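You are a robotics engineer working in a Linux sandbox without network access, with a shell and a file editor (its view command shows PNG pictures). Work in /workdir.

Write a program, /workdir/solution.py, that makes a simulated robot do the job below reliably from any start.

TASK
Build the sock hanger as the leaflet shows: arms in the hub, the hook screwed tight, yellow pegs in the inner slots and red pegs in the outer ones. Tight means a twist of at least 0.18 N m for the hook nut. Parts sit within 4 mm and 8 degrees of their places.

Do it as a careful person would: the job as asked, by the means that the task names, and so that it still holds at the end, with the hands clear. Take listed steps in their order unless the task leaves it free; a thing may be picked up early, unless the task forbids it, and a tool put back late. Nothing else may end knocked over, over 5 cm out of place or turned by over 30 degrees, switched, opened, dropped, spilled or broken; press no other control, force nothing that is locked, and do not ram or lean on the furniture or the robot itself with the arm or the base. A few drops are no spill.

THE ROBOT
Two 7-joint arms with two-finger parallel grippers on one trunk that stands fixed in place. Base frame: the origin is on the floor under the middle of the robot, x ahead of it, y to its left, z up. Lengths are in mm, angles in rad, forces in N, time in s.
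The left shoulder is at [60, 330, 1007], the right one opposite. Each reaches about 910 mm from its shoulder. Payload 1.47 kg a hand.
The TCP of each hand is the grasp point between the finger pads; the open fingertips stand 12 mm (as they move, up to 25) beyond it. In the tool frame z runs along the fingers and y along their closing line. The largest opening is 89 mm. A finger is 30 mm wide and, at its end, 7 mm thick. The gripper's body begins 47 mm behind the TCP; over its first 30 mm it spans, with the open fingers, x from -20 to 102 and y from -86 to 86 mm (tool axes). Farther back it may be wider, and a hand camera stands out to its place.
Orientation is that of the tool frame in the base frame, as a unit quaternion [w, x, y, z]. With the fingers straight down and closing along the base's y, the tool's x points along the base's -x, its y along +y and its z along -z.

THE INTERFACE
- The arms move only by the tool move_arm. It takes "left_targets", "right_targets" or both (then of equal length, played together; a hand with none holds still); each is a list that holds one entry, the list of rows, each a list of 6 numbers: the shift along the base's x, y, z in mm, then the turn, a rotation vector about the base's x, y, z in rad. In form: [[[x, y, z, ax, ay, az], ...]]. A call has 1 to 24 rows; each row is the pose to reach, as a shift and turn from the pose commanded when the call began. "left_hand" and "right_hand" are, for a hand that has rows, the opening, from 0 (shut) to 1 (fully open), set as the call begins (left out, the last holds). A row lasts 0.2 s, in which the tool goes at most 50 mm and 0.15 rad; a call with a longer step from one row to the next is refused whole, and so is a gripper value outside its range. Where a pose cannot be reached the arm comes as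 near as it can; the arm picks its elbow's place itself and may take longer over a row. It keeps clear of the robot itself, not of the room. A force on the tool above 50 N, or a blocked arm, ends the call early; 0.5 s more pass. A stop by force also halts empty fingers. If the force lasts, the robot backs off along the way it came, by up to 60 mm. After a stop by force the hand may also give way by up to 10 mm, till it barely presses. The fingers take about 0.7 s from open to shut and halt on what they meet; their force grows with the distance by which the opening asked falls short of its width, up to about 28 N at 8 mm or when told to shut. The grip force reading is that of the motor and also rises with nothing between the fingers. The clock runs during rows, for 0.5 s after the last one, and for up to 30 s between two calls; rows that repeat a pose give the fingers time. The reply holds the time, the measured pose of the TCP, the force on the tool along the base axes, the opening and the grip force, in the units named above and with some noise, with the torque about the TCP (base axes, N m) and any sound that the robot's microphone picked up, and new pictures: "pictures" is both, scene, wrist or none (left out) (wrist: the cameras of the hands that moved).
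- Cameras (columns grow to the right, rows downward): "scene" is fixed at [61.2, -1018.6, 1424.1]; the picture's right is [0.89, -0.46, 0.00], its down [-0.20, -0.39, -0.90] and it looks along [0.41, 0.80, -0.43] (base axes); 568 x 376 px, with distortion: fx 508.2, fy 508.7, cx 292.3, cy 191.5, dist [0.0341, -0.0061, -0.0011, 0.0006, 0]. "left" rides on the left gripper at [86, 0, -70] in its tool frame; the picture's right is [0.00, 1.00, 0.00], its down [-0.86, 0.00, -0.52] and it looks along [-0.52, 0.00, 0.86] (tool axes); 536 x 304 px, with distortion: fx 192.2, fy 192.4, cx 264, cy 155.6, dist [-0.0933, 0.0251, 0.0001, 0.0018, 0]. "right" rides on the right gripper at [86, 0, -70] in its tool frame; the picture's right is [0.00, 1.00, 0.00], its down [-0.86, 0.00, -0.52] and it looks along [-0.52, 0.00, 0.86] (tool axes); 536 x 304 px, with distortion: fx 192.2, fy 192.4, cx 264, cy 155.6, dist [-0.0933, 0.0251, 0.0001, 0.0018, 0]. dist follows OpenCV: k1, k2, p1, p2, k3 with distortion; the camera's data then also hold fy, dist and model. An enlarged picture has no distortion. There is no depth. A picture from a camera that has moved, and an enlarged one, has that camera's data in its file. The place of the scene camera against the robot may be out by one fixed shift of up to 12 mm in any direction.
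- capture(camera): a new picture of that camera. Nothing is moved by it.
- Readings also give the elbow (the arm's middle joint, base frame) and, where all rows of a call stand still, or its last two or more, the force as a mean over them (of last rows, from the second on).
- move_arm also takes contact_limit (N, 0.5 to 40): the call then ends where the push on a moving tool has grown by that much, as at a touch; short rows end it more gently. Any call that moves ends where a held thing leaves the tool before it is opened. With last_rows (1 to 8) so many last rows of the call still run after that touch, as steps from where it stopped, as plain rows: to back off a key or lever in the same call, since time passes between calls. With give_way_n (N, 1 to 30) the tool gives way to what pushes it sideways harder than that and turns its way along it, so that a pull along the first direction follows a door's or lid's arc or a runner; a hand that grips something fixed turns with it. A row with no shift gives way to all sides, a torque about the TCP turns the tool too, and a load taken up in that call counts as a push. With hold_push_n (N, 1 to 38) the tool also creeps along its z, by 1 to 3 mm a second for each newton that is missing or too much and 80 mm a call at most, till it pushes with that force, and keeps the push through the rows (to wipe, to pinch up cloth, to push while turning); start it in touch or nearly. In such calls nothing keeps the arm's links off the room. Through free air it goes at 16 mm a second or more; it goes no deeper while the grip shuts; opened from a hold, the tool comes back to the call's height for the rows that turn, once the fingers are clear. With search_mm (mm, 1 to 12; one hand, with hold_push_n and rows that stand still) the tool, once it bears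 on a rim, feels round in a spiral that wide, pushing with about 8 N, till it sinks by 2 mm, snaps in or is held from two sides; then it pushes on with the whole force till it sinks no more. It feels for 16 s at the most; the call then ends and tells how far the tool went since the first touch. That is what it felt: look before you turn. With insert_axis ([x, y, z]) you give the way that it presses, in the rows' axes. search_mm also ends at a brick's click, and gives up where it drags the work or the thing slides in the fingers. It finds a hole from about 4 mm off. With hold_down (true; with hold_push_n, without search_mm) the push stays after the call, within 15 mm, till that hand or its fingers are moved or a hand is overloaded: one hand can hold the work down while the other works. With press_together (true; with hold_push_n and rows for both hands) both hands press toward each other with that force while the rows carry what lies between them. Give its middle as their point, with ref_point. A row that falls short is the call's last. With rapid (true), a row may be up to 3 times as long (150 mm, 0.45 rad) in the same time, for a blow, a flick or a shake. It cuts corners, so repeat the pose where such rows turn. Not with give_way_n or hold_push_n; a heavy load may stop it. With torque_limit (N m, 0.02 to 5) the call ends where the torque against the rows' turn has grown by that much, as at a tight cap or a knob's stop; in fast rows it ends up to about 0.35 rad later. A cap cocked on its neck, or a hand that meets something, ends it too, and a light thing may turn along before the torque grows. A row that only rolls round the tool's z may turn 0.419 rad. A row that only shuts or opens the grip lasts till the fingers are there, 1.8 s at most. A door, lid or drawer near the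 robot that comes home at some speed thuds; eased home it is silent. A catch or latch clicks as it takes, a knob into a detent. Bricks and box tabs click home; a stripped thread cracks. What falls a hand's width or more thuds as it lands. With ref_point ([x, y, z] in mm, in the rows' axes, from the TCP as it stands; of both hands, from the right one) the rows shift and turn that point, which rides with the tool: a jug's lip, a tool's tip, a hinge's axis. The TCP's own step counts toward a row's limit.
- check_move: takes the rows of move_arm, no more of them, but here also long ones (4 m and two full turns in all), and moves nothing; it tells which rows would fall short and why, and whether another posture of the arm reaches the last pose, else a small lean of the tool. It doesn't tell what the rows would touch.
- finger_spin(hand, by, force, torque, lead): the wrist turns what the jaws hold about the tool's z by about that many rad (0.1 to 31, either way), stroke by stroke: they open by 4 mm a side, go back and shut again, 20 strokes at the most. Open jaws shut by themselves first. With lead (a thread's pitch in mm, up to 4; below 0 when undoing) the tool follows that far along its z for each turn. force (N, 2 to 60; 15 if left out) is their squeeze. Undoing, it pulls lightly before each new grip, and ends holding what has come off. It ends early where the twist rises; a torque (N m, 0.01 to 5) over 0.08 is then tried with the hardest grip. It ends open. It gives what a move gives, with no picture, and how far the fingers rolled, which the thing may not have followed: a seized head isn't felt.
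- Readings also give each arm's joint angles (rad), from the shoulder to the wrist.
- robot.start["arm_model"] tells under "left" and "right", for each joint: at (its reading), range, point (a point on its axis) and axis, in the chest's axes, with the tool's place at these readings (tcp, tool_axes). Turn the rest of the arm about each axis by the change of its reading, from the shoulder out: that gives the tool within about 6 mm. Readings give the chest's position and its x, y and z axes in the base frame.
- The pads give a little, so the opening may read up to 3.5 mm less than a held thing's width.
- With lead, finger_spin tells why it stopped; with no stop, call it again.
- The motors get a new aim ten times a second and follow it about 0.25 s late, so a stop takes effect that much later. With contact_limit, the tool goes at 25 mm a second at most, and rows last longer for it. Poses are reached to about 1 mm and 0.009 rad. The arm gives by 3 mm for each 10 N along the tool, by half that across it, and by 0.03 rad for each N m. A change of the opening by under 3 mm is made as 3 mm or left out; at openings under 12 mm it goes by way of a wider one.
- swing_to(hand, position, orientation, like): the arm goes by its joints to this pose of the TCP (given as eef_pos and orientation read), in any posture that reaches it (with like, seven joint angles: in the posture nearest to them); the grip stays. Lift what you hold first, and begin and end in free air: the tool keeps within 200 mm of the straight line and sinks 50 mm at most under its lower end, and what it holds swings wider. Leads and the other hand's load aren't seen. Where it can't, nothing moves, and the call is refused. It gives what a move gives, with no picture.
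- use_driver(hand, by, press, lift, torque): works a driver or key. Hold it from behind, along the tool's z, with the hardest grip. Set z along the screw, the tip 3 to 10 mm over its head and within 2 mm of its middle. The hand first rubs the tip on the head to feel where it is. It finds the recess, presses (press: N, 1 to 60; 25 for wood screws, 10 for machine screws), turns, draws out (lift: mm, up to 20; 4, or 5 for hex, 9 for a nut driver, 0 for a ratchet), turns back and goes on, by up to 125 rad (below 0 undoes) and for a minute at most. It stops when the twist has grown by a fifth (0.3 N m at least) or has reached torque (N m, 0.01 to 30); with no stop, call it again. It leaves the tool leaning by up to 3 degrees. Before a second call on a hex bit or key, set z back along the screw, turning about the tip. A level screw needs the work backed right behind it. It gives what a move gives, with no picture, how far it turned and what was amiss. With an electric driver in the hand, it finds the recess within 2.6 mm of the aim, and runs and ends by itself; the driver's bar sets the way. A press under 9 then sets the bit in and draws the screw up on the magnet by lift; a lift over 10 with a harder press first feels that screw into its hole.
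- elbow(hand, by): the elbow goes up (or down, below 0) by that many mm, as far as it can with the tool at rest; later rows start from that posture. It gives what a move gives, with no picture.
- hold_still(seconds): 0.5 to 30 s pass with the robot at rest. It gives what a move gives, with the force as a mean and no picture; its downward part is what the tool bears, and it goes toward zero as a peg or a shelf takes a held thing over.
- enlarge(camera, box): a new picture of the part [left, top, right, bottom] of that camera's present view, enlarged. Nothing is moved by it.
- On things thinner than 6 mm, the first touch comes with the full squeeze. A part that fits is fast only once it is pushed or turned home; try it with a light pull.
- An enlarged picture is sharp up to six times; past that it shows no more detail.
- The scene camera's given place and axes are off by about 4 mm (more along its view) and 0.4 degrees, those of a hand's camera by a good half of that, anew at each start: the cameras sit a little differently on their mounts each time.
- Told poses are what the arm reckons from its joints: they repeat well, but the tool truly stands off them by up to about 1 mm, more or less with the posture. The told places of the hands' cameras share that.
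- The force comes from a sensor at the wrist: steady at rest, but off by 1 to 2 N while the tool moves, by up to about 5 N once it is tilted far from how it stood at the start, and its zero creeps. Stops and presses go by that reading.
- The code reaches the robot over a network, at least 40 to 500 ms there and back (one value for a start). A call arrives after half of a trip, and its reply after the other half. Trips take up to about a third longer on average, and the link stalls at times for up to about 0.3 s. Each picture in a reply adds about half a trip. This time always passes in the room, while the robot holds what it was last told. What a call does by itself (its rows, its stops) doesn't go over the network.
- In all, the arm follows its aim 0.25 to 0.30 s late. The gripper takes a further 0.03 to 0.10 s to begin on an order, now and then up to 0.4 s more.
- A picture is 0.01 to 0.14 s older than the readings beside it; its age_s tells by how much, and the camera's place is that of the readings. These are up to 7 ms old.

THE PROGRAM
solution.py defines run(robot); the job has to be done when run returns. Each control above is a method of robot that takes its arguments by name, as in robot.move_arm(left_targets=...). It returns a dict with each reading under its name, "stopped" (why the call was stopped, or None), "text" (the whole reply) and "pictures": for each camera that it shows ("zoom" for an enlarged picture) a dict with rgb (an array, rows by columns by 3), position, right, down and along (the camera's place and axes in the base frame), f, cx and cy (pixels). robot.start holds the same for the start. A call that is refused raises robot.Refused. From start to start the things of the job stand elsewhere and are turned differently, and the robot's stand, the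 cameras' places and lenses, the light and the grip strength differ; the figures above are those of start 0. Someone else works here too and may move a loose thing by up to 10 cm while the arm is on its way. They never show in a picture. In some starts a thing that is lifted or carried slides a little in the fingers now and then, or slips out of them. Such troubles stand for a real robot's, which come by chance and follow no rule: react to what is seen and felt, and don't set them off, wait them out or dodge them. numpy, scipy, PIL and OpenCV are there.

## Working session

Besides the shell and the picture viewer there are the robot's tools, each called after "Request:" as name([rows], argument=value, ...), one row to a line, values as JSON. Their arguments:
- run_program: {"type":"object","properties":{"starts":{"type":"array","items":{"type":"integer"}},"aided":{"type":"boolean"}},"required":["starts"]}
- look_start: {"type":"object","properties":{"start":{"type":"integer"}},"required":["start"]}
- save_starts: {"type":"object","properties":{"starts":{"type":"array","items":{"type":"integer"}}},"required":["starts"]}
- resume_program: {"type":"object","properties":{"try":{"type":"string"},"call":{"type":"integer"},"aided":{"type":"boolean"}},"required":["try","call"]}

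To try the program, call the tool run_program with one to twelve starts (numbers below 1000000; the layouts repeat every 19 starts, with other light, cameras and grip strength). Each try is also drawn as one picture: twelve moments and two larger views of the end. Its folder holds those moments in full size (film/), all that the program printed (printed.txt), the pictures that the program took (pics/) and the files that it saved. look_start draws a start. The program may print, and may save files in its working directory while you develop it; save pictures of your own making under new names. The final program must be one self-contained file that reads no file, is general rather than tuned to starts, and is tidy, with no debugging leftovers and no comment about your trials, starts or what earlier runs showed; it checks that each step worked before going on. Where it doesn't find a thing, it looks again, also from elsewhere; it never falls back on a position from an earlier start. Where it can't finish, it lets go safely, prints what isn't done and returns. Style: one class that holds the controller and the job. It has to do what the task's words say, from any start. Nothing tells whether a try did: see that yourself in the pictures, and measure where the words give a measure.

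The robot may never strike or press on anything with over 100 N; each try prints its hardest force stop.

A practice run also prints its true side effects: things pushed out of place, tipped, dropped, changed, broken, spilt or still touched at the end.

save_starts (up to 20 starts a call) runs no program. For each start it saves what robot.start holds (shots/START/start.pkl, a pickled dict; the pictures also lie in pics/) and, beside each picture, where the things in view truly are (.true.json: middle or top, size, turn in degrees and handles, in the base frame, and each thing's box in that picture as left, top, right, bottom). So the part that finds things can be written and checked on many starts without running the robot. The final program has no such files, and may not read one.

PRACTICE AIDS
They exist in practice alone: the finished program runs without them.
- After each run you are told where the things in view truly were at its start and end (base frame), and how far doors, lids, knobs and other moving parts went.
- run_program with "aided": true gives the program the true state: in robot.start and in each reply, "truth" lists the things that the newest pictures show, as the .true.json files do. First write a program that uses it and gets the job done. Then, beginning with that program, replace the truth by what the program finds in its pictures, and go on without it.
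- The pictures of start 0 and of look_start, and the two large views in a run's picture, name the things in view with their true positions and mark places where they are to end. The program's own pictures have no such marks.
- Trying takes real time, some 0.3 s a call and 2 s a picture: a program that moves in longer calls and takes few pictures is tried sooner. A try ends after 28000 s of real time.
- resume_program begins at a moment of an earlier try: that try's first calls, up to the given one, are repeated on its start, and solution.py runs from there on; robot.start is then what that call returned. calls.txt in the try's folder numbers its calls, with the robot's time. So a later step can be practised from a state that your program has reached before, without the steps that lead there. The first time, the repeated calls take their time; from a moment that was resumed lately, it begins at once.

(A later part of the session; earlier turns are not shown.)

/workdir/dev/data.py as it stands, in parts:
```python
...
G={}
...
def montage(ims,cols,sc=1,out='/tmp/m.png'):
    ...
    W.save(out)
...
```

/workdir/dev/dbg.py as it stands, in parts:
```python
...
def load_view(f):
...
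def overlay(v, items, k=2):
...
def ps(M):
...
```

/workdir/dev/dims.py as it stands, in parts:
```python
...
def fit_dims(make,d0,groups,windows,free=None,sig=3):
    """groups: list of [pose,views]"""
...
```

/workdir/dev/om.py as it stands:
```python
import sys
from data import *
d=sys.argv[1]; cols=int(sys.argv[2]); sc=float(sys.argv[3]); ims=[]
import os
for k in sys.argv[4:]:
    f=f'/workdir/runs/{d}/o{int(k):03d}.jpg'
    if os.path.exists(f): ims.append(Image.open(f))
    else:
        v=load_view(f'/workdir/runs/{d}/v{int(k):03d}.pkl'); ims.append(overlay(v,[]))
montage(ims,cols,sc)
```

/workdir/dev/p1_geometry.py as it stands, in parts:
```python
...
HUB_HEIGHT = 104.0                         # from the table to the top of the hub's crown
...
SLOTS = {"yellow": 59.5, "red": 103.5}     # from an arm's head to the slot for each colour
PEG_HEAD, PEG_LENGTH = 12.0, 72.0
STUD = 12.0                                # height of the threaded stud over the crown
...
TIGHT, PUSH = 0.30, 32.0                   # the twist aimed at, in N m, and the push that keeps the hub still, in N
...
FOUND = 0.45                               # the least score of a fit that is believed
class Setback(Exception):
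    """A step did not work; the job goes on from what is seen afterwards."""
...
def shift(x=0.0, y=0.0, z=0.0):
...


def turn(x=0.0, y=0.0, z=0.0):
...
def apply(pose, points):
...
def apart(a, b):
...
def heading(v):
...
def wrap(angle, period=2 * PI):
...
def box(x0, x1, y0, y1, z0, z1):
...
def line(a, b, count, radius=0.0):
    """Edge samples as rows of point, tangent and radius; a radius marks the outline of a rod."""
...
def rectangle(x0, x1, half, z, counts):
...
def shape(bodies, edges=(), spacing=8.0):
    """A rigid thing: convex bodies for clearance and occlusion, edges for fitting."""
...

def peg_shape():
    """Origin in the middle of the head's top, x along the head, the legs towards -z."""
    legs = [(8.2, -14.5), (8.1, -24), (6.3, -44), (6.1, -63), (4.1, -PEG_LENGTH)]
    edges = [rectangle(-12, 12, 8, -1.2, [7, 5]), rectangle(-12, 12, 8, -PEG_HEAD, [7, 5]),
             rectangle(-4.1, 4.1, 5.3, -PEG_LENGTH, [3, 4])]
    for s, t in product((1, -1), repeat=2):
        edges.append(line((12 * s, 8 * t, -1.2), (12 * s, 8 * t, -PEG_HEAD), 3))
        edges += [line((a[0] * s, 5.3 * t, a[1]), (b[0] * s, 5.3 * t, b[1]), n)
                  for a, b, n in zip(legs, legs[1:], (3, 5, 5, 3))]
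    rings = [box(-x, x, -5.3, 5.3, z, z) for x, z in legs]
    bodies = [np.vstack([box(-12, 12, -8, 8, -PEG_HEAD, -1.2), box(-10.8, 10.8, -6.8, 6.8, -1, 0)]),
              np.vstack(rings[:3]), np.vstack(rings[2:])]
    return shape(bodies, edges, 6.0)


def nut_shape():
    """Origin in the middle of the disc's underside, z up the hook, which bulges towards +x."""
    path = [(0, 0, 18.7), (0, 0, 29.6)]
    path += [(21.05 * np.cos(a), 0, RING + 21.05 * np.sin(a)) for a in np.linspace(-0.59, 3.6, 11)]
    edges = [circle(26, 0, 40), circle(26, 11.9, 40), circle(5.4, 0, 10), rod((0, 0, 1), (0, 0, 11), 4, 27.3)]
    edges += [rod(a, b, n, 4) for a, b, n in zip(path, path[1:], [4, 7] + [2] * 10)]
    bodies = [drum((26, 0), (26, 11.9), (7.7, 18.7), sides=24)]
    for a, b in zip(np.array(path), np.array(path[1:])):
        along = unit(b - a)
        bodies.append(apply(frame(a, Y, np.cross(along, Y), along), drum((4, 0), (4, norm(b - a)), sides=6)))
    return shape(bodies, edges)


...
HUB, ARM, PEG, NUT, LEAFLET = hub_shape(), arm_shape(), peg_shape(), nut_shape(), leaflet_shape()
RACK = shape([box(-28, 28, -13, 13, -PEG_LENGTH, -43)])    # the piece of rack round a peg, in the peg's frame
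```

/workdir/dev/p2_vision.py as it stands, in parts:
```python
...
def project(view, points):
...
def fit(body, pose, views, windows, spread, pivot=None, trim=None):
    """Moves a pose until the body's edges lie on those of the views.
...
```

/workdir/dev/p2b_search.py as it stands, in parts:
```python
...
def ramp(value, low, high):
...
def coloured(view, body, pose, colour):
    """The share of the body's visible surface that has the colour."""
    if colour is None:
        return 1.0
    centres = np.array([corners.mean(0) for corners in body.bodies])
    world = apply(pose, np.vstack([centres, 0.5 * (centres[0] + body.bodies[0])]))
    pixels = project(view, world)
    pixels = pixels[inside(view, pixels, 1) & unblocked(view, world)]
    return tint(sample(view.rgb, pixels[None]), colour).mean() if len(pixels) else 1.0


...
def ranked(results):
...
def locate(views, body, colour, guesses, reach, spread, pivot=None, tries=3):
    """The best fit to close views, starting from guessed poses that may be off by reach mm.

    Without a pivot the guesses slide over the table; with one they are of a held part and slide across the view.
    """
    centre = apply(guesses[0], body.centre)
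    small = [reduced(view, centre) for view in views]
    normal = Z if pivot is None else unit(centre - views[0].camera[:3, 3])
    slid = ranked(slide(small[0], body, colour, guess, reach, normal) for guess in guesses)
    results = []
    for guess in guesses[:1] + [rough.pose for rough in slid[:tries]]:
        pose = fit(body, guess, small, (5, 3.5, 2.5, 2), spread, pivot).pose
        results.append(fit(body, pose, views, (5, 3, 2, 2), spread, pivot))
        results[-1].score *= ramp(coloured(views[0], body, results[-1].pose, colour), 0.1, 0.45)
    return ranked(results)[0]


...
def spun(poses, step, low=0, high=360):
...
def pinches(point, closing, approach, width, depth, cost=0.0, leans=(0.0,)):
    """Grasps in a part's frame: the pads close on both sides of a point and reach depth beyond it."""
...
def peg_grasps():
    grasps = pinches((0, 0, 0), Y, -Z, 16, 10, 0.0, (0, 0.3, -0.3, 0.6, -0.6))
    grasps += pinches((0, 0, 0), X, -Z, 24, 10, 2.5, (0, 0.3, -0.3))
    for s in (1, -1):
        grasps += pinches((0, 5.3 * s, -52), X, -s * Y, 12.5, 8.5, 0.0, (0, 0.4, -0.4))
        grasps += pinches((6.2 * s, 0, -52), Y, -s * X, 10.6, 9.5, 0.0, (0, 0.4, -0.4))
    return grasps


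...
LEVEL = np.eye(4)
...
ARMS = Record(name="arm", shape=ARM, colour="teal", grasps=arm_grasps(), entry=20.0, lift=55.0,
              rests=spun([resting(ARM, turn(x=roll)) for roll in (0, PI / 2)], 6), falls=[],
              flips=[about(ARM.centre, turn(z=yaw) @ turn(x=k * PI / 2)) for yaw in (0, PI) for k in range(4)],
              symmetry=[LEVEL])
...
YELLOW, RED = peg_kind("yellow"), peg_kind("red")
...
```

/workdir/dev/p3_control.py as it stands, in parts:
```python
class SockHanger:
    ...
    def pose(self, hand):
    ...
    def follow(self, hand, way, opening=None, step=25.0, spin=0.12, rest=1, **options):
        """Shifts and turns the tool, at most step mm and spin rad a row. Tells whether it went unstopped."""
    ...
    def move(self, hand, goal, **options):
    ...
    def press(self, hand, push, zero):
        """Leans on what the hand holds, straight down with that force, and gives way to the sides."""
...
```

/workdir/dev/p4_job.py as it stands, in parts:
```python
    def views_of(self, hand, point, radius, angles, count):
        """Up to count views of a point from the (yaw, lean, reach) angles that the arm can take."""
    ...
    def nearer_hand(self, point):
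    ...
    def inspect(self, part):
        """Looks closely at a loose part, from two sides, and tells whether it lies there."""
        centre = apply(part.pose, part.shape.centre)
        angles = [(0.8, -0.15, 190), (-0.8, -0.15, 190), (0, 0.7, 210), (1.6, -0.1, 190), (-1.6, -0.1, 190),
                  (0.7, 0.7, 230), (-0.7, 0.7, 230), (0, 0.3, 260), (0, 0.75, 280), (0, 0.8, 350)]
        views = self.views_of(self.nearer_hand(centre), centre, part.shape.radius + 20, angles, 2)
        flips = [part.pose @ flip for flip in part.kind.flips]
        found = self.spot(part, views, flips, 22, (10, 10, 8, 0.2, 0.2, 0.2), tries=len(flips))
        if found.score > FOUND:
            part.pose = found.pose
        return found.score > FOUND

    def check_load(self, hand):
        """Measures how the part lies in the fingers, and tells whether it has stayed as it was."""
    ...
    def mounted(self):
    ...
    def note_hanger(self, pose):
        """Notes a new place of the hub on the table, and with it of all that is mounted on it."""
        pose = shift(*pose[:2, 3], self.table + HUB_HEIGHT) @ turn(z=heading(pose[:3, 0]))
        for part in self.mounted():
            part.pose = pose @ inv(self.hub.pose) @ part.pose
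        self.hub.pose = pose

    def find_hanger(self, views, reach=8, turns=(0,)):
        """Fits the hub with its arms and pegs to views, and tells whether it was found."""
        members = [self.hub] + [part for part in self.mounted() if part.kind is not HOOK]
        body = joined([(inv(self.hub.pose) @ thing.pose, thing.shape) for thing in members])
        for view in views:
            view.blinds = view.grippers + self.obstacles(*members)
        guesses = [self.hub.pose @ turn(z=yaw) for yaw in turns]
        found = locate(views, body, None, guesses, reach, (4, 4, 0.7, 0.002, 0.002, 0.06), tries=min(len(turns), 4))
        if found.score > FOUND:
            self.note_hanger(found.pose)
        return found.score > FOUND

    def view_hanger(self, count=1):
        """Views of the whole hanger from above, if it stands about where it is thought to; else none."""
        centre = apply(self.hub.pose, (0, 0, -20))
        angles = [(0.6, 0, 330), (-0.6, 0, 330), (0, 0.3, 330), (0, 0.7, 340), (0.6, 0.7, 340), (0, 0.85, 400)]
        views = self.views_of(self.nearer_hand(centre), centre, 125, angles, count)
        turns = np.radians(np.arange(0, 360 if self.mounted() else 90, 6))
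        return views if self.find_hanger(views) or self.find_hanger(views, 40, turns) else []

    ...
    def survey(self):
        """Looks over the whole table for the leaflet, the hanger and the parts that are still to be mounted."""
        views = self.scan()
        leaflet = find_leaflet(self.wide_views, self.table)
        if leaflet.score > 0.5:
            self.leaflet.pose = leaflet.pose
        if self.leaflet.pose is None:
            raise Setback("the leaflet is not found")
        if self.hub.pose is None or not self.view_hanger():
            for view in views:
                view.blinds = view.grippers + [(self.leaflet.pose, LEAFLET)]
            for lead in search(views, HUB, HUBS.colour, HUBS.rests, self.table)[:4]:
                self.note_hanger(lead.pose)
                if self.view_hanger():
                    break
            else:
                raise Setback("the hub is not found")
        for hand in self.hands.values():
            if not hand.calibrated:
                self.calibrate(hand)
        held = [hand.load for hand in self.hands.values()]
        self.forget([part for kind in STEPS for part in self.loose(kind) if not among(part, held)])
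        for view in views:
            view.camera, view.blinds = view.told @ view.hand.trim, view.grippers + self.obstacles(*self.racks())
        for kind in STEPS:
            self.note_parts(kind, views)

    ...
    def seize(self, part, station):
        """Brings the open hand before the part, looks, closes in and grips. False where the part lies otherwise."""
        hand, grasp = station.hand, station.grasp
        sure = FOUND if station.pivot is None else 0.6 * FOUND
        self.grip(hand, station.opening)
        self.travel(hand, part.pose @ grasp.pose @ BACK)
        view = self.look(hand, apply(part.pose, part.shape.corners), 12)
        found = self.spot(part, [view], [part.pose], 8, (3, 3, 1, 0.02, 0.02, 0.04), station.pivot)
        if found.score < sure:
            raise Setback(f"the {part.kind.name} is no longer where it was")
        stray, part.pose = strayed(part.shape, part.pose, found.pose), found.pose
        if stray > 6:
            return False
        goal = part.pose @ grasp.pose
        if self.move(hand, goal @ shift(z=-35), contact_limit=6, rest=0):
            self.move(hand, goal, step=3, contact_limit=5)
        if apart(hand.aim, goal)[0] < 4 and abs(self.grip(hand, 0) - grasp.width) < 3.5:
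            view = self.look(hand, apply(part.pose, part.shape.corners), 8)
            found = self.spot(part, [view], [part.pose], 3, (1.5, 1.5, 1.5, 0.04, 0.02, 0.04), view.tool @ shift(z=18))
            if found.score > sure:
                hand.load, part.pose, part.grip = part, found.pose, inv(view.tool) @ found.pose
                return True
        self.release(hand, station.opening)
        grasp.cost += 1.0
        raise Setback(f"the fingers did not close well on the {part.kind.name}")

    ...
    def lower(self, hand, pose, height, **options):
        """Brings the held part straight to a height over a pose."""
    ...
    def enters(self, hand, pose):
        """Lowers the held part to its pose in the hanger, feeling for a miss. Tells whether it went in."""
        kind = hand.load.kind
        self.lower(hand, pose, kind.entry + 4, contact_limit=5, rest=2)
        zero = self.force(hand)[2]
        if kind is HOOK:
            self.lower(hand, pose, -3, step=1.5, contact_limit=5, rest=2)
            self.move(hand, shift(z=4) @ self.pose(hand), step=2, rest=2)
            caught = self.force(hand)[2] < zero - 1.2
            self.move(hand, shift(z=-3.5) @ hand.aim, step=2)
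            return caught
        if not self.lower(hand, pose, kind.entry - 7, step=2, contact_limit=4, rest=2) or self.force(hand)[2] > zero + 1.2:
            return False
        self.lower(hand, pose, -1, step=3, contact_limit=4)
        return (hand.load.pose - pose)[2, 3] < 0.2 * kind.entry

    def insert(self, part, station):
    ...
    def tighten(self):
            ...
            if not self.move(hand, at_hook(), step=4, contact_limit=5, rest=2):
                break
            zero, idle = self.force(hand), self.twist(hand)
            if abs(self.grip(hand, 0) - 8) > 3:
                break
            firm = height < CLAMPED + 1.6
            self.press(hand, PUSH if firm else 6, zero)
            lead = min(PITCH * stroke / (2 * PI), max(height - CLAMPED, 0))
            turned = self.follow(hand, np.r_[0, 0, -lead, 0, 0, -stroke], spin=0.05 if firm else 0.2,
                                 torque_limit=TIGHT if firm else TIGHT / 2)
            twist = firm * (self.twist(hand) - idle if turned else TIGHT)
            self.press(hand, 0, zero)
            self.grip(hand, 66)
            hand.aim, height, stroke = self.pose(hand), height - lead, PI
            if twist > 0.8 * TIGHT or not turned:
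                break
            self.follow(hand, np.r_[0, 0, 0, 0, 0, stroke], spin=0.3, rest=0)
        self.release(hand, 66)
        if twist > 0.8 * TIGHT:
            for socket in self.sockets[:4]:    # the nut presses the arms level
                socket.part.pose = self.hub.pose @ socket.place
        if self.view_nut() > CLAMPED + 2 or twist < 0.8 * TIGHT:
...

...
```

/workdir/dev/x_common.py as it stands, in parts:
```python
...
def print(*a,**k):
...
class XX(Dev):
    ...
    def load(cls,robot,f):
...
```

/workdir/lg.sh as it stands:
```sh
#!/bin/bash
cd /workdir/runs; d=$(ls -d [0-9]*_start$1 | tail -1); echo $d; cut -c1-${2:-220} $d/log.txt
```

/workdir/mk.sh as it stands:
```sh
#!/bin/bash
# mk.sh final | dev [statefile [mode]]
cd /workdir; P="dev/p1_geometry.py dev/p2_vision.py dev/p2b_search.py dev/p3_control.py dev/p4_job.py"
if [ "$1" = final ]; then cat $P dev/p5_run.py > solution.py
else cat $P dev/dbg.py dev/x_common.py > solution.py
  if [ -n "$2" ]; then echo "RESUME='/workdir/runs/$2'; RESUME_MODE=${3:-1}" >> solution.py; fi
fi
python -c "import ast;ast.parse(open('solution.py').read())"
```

View /tmp/m.png

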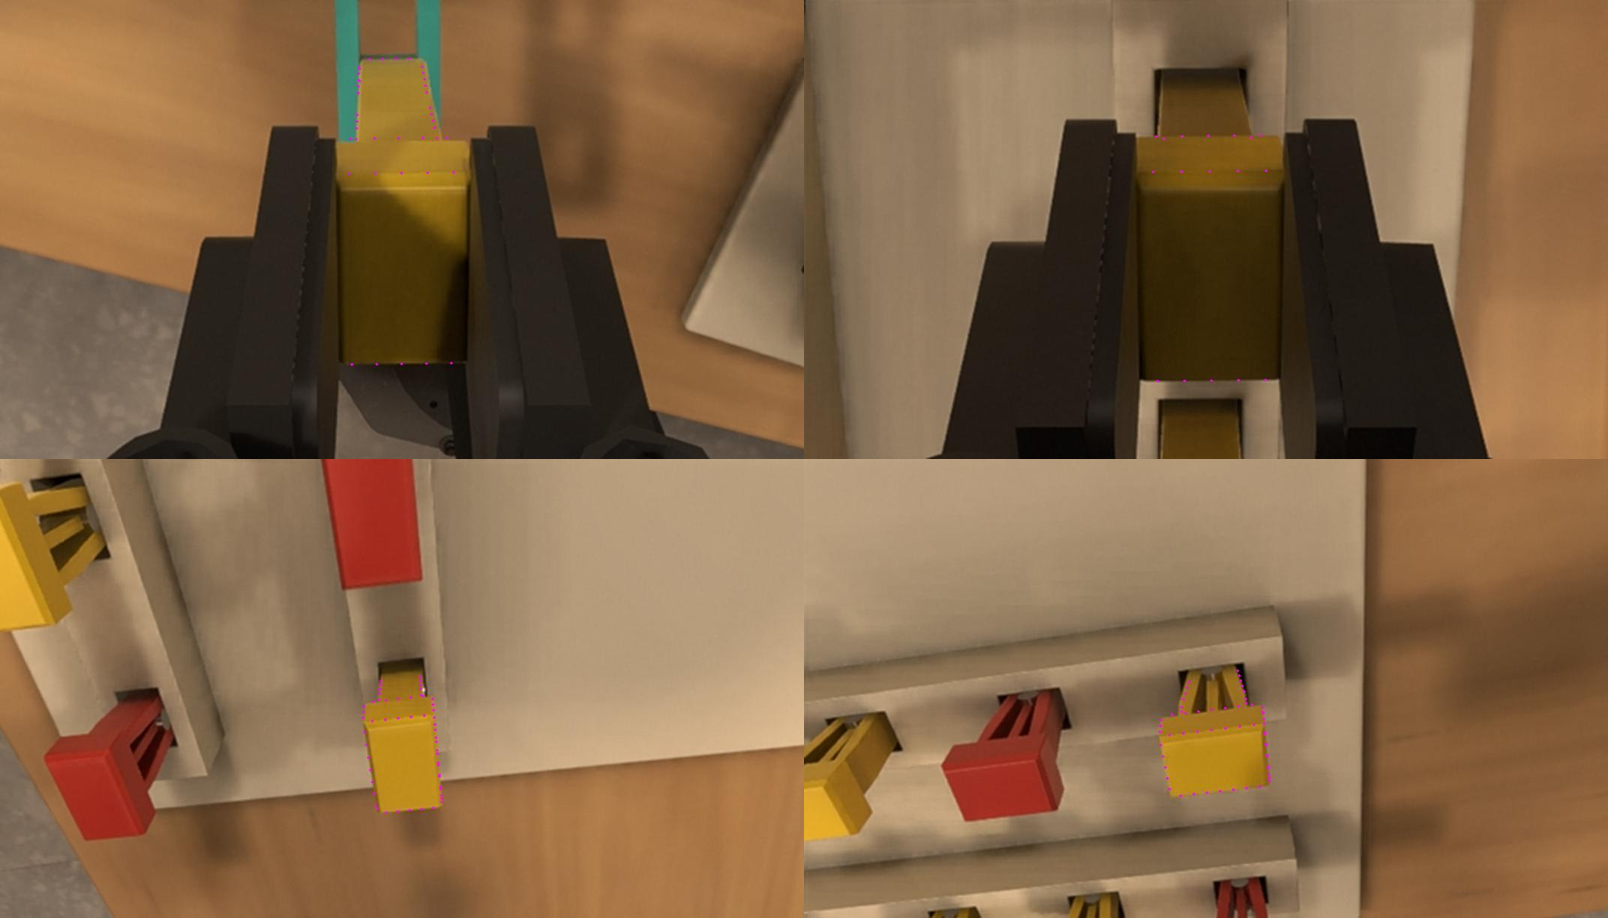

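```bash
cd /workdir/dev; cat > t_peg.py <<'E'
from dims import *
import __main__
R='/workdir/runs/017_start1/'
st=pickle.load(open(R+'state_353.pkl','rb'))
pegs=[t for t in st['things'] if t.kind and 'peg' in t.kind.name]
racks=[(t.pose,RACK) for t in pegs]
@lru_cache(None)
def make(d):
    a,b,h,c,w,x1,x2,x3,x4,x5,L,c2=d
    legs=[(x1,-14.5),(x2,-24),(x3,-44),(x4,-63),(x5,-L)]
    edges=[rectangle(-a,a,b,-c,[7,5]),rectangle(-a,a,b,-h+c2,[7,5]),rectangle(-x5,x5,w,-L,[3,4])]
    for s,t in product((1,-1),repeat=2):
        edges.append(line((a*s,b*t,-c),(a*s,b*t,-h+c2),3))
        edges+=[line((p[0]*s,w*t,p[1]),(q[0]*s,w*t,q[1]),n) for p,q,n in zip(legs,legs[1:],(3,5,5,3))]
    rings=[box(-x,x,-w,w,z,z) for x,z in legs]
    bodies=[np.vstack([box(-a,a,-b,b,-h+c2,-c),box(-a+c,a-c,-b+c,b-c,-1,0)]),np.vstack(rings[:3]),np.vstack(rings[2:])]
    return shape(bodies,edges,100.)
d0=(12,8,12,1.2,5.3,8.2,8.1,6.3,6.1,4.1,72,0)
groups=[]
for ks in ((89,90),(94,95),(99,100),(110,111),(115,116),(129,130),(140,141)):
    vs=[load_view(R+f'v{k:03d}.pkl') for k in ks]
    def off(t): return norm(project(vs[0],apply(t.pose,PEG.centre))-vs[0].size/2)
    t=min(pegs,key=off)
    for v in vs: v.blinds=v.blinds+racks+[(p.pose,PEG) for p in pegs if p is not t]
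    r=locate(vs,PEG,None,[t.pose],22,(10,10,8,.2,.2,.2)); print(ks,round(r.score,2),ps(r.pose)); groups.append([r.pose,vs])
for k in (103,104,105,133,134,135):
    v=load_view(R+f'v{k:03d}.pkl')
    g=[x for x in YELLOW.grasps if abs(x.pose[0,3]-4)<1 and x.pose[0,2]<-.2 and abs(x.pose[2,3]-17)<1 and x.width==16]
    rs=[locate([v],PEG,None,[v.tool@inv(x.pose)],3,(1.5,.4,1.5,.01,.02,.01),v.tool@shift(z=18)) for x in g]
    r=ranked(rs)[0]; print(k,round(r.score,2),ps(inv(v.tool)@r.pose)); groups.append([r.pose,[v]])
d=fit_dims(make,d0,groups,(6,4,3,3),free=[0,1,3,4,5,6,7,8,9,10,11],sig=1.5)
for p,vs in groups: print(round(fit(make(tuple(d)),p,vs,(3,2,2),(1,1,1,.02,.02,.02)).score,2),end=' ')
montage([overlay(v,[(make(tuple(d)),p)]) for p,vs in (groups[8],groups[0],groups[11]) for v in vs],2,.75)
E
python t_peg.py
```

```text
(89, 90) 0.78 [446.02 -63.86 819.07] [86.86  0.88  0.3 ]
(94, 95) 0.69 [451.86  39.21 819.57] [87.25  0.61  0.19]
(99, 100) 0.71 [374.01  -7.92 818.94] [86.57 -0.89  0.37]
(110, 111) 0.72 [376.88  43.48 819.31] [86.92 -0.6   0.16]
(115, 116) 0.81 [445.85 -64.03 819.04] [86.83  1.01  0.36]
(129, 130) 0.74 [445.93 -64.14 818.86] [86.62 -0.57  0.32]
(140, 141) 0.65 [451.9   39.27 819.03] [86.8   0.71 -0.15]
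103 0.64 [-0.38 -0.02 16.24] [179.88  16.25 179.39]
104 0.57 [-0.61  0.03 16.4 ] [179.96  16.08 179.72]
105 0.51 [-1.06 -0.7  16.89] [ 179.92   15.98 -179.67]
133 0.63 [-1.17  0.19 17.16] [-179.9    16.59 -179.6 ]
134 0.56 [-1.56 -0.05 17.53] [-179.91   16.37 -179.62]
135 0.57 [-1.99 -0.04 17.9 ] [-179.93   16.27 -179.66]
6 [11.89  7.93 12.    1.08  5.55  8.59  8.34  6.94  6.75  4.63 72.01  0.87] 0.2928334744155202
4 [11.88  7.92 12.    1.08  5.57  8.56  8.33  6.93  6.97  4.77 71.91  0.89] 0.273228955047615
3 [11.88  7.92 12.    1.21  5.54  8.56  8.34  6.96  7.04  4.64 71.77  0.81] 0.2698545411761677
3 [11.88  7.92 12.    1.27  5.54  8.56  8.35  6.94  6.87  4.67 71.67  0.75] 0.2633370846804091
0.86 0.79 0.82 0.85 0.89 0.87 0.74 0.74 0.86 0.89 0.73 0.85 0.84 
```

```bash
cd /workdir/dev; python - <<'E'
import re
def sub(f,a,b,n=1):
    s=open(f).read(); assert s.count(a)>=1,(f,a); s=s.replace(a,b) if n==0 else s.replace(a,b,n); open(f,'w').write(s)
s=open('p1_geometry.py').read()
i=s.index('def peg_shape'); j=s.index('def nut_shape')
s=s[:i]+'''def peg_shape():
    """Origin in the middle of the head's top, x along the head, the legs towards -z."""
    legs = [(8.55, -14.5), (8.35, -24), (6.95, -44), (6.9, -63), (4.65, -PEG_LENGTH)]
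    edges = [rectangle(-11.9, 11.9, 7.92, z, [7, 5]) for z in (-1.2, -11.2)]
    edges.append(rectangle(-4.65, 4.65, 5.55, -PEG_LENGTH, [3, 4]))
    for s, t in product((1, -1), repeat=2):
        edges.append(line((11.9 * s, 7.92 * t, -1.2), (11.9 * s, 7.92 * t, -11.2), 3))
        edges += [line((a[0] * s, 5.55 * t, a[1]), (b[0] * s, 5.55 * t, b[1]), n)
                  for a, b, n in zip(legs, legs[1:], (3, 5, 5, 3))]
    rings = [box(-x, x, -5.55, 5.55, z, z) for x, z in legs]
    bodies = [np.vstack([box(-11.9, 11.9, -7.92, 7.92, -11.2, -1.2), box(-10.8, 10.8, -6.8, 6.8, -PEG_HEAD, 0)]),
              np.vstack(rings[:3]), np.vstack(rings[2:])]
    return shape(bodies, edges, 6.0)


'''+s[j:]
s=s.replace('PEG_HEAD, PEG_LENGTH = 12.0, 72.0','PEG_HEAD, PEG_LENGTH = 12.0, 71.8')
open('p1_geometry.py','w').write(s)
sub('p2b_search.py','''        results[-1].score *= ramp(coloured(views[0], body, results[-1].pose, colour), 0.1, 0.45)
''','')
sub('p2b_search.py','''    if colour is None:
        return 1.0
''','')
sub('p2b_search.py','pinches((0, 0, 0), Y, -Z, 16, 10, 0.0','pinches((0, 0, 0), Y, -Z, 16, 9, 0.0')
sub('p2b_search.py','pinches((0, 0, 0), X, -Z, 24, 10, 2.5','pinches((0, 0, 0), X, -Z, 24, 9, 2.5')
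sub('p2b_search.py','(0, 5.3 * s, -52), X, -s * Y, 12.5, 8.5','(0, 5.5 * s, -52), X, -s * Y, 13.8, 8.5')
sub('p2b_search.py','(6.2 * s, 0, -52), Y, -s * X, 10.6, 9.5','(6.9 * s, 0, -52), Y, -s * X, 11.1, 9.5')
f='p4_job.py'
sub(f,'''        views = self.views_of(self.nearer_hand(centre), centre, part.shape.radius + 20, angles, 2)
''','''        angles = np.add(angles, (wrap(0.27 * part.setbacks, 0.9), 0, 0))
        views = self.views_of(self.nearer_hand(centre), centre, part.shape.radius + 20, angles, 2)
''')
sub(f,'''        if found.score > FOUND:
            part.pose = found.pose
        return found.score > FOUND

    def check_load''','''        there = found.score > FOUND and max(coloured(view, part.shape, found.pose, part.kind.colour) for view in views) > 0.2
        if there:
            part.pose = found.pose
        return there

    def check_load''')
sub(f,'''    def find_hanger(self, views, reach=8, turns=(0,)):
        """Fits the hub with its arms and pegs to views, and tells whether it was found."""''','''    def find_hanger(self, views, reach=12, sweep=4):
        """Fits the hub with its arms and pegs to views, shifted and turned by up to sweep steps; tells if it is found."""''')
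sub(f,'''        guesses = [self.hub.pose @ turn(z=yaw) for yaw in turns]
        found = locate(views, body, None, guesses, reach, (4, 4, 0.7, 0.002, 0.002, 0.06), tries=min(len(turns), 4))''','''        guesses = [self.hub.pose @ turn(z=0.07 * k) for k in sorted(range(-sweep, sweep + 1), key=abs)]
        found = locate(views, body, None, guesses, reach, (4, 4, 0.7, 0.002, 0.002, 0.06))''')
sub(f,'''        turns = np.radians(np.arange(0, 360 if self.mounted() else 90, 6))
        return views if self.find_hanger(views) or self.find_hanger(views, 40, turns) else []''','''        return views if any(self.find_hanger(views, *far) for far in ((12, 4), (45, 11), (45, 45))) else []''')
sub(f,'''        pose = shift(*pose[:2, 3], self.table + HUB_HEIGHT) @ turn(z=heading(pose[:3, 0]))
''','''        pose = shift(*pose[:2, 3], self.table + HUB_HEIGHT) @ turn(z=heading(pose[:3, 0]))
''')
sub(f,'''                self.note_hanger(lead.pose)
                if self.view_hanger():''','''                before = lead.pose if self.hub.pose is None else self.hub.pose
                self.note_hanger(min((lead.pose @ quarter for quarter in spun([LEVEL], 90)),
                                     key=lambda pose: apart(pose, before)[1]))
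                if self.view_hanger():''')
sub(f,'''        if found.score < sure:
            raise Setback(f"the {part.kind.name} is no longer where it was")''','''        if found.score < sure:
            grasp.cost += 0.5
            raise Setback(f"the {part.kind.name} is no longer where it was")''')
sub(f,'''        self.lower(hand, pose, -1, step=3, contact_limit=4)
        return (hand.load.pose - pose)[2, 3] < 0.2 * kind.entry
''','''        self.lower(hand, pose, -0.5, step=3, contact_limit=3)
        seated = (hand.load.pose - pose)[2, 3] < 4.5
        if kind is not ARMS:    # a peg drops the last bit, so that no finger bears on the arm as it opens
            self.move(hand, shift(z=2) @ hand.aim, step=2)
        return seated
''')
sub(f,'''            turned = self.follow(hand, np.r_[0, 0, -lead, 0, 0, -stroke], spin=0.05 if firm else 0.2,
                                 torque_limit=TIGHT if firm else TIGHT / 2)
            twist = firm * (self.twist(hand) - idle if turned else TIGHT)
''','''            turned = self.follow(hand, np.r_[0, 0, -lead, 0, 0, -stroke], spin=0.05 if firm else 0.2, torque_limit=TIGHT)
            if not turned:
                self.press(hand, PUSH, zero)
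                self.follow(hand, np.r_[0, 0, 0, 0, 0, -0.06], spin=0.02, rest=2)
            twist = self.twist(hand) - idle
''')
sub(f,'''            if twist > 0.8 * TIGHT or not turned:
                break
''','''            if twist > 0.8 * TIGHT or not turned:
                break
''')
E
cd ..; ./mk.sh dev 017_start1/state_254.pkl
```

```text
(no output)
```

Request:
resume_program(try="runs/017_start1", call=254)

```text
start 1: the program ran to its end; ended at 1967 s after 927 calls; force stops 0; side effects: none; picture: runs/018_start1/film.png
truly, at the start (base frame, mm): sock hanger hub middle [500.0, 298.0, 798.0], turned 27.0 degrees; hanger arm middle [368.0, 565.0, 758.0], turned -94.0 degrees; hanger peg middle [374.0, -8.0, 784.0], turned -93.0 degrees; hanger peg middle [380.0, 96.0, 784.0], turned -93.0 degrees; hanger arm middle [407.0, 536.0, 758.0], turned -88.0 degrees; hanger peg middle [446.0, -64.0, 784.0], turned -93.0 degrees; hanger peg middle [371.0, -60.0, 784.0], turned -93.0 degrees; hanger arm middle [498.0, 564.0, 755.0], turned -104.0 degrees; hanger peg middle [452.0, 40.0, 784.0], turned -93.0 degrees; hanger peg middle [449.0, -12.0, 784.0], turned -93.0 degrees; hanger arm middle [598.0, 520.0, 752.0], turned -34.0 degrees; hanger peg middle [377.0, 44.0, 784.0], turned -93.0 degrees; hanger peg middle [455.0, 92.0, 784.0], turned -93.0 degrees; hook nut middle [588.0, 65.0, 773.0], turned -26.0 degrees; hanger peg board middle [465.0, 13.0, 758.0], turned -93.0 degrees; yellow plug middle [674.0, -67.0, 754.0], turned -90.0 degrees
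truly, at the end (base frame, mm): sock hanger hub middle [468.0, 300.0, 798.0], turned 0.0 degrees; hanger arm middle [471.0, 227.0, 835.0], turned -88.0 degrees; hanger peg middle [471.0, 228.0, 821.0], turned -88.0 degrees; hanger peg middle [383.0, 97.0, 803.0], turned -3.0 degrees; hanger arm middle [468.0, 373.0, 835.0], turned 90.0 degrees; hanger peg middle [540.0, 301.0, 821.0], turned 0.0 degrees; hanger peg middle [473.0, 184.0, 821.0], turned -88.0 degrees; hanger arm middle [395.0, 300.0, 835.0], turned -180.0 degrees; hanger peg middle [469.0, 371.0, 821.0], turned 90.0 degrees; hanger peg middle [585.0, 300.0, 821.0], turned 0.0 degrees; hanger arm middle [541.0, 300.0, 835.0], turned 0.0 degrees; hanger peg middle [397.0, 300.0, 821.0], turned -180.0 degrees; hanger peg middle [469.0, 415.0, 821.0], turned 90.0 degrees; hook nut middle [468.0, 300.0, 887.0], turned -7.0 degrees; hanger arm board middle [468.0, 558.0, 748.0], turned -94.0 degrees
Not done: 2 x red peg not mounted
```

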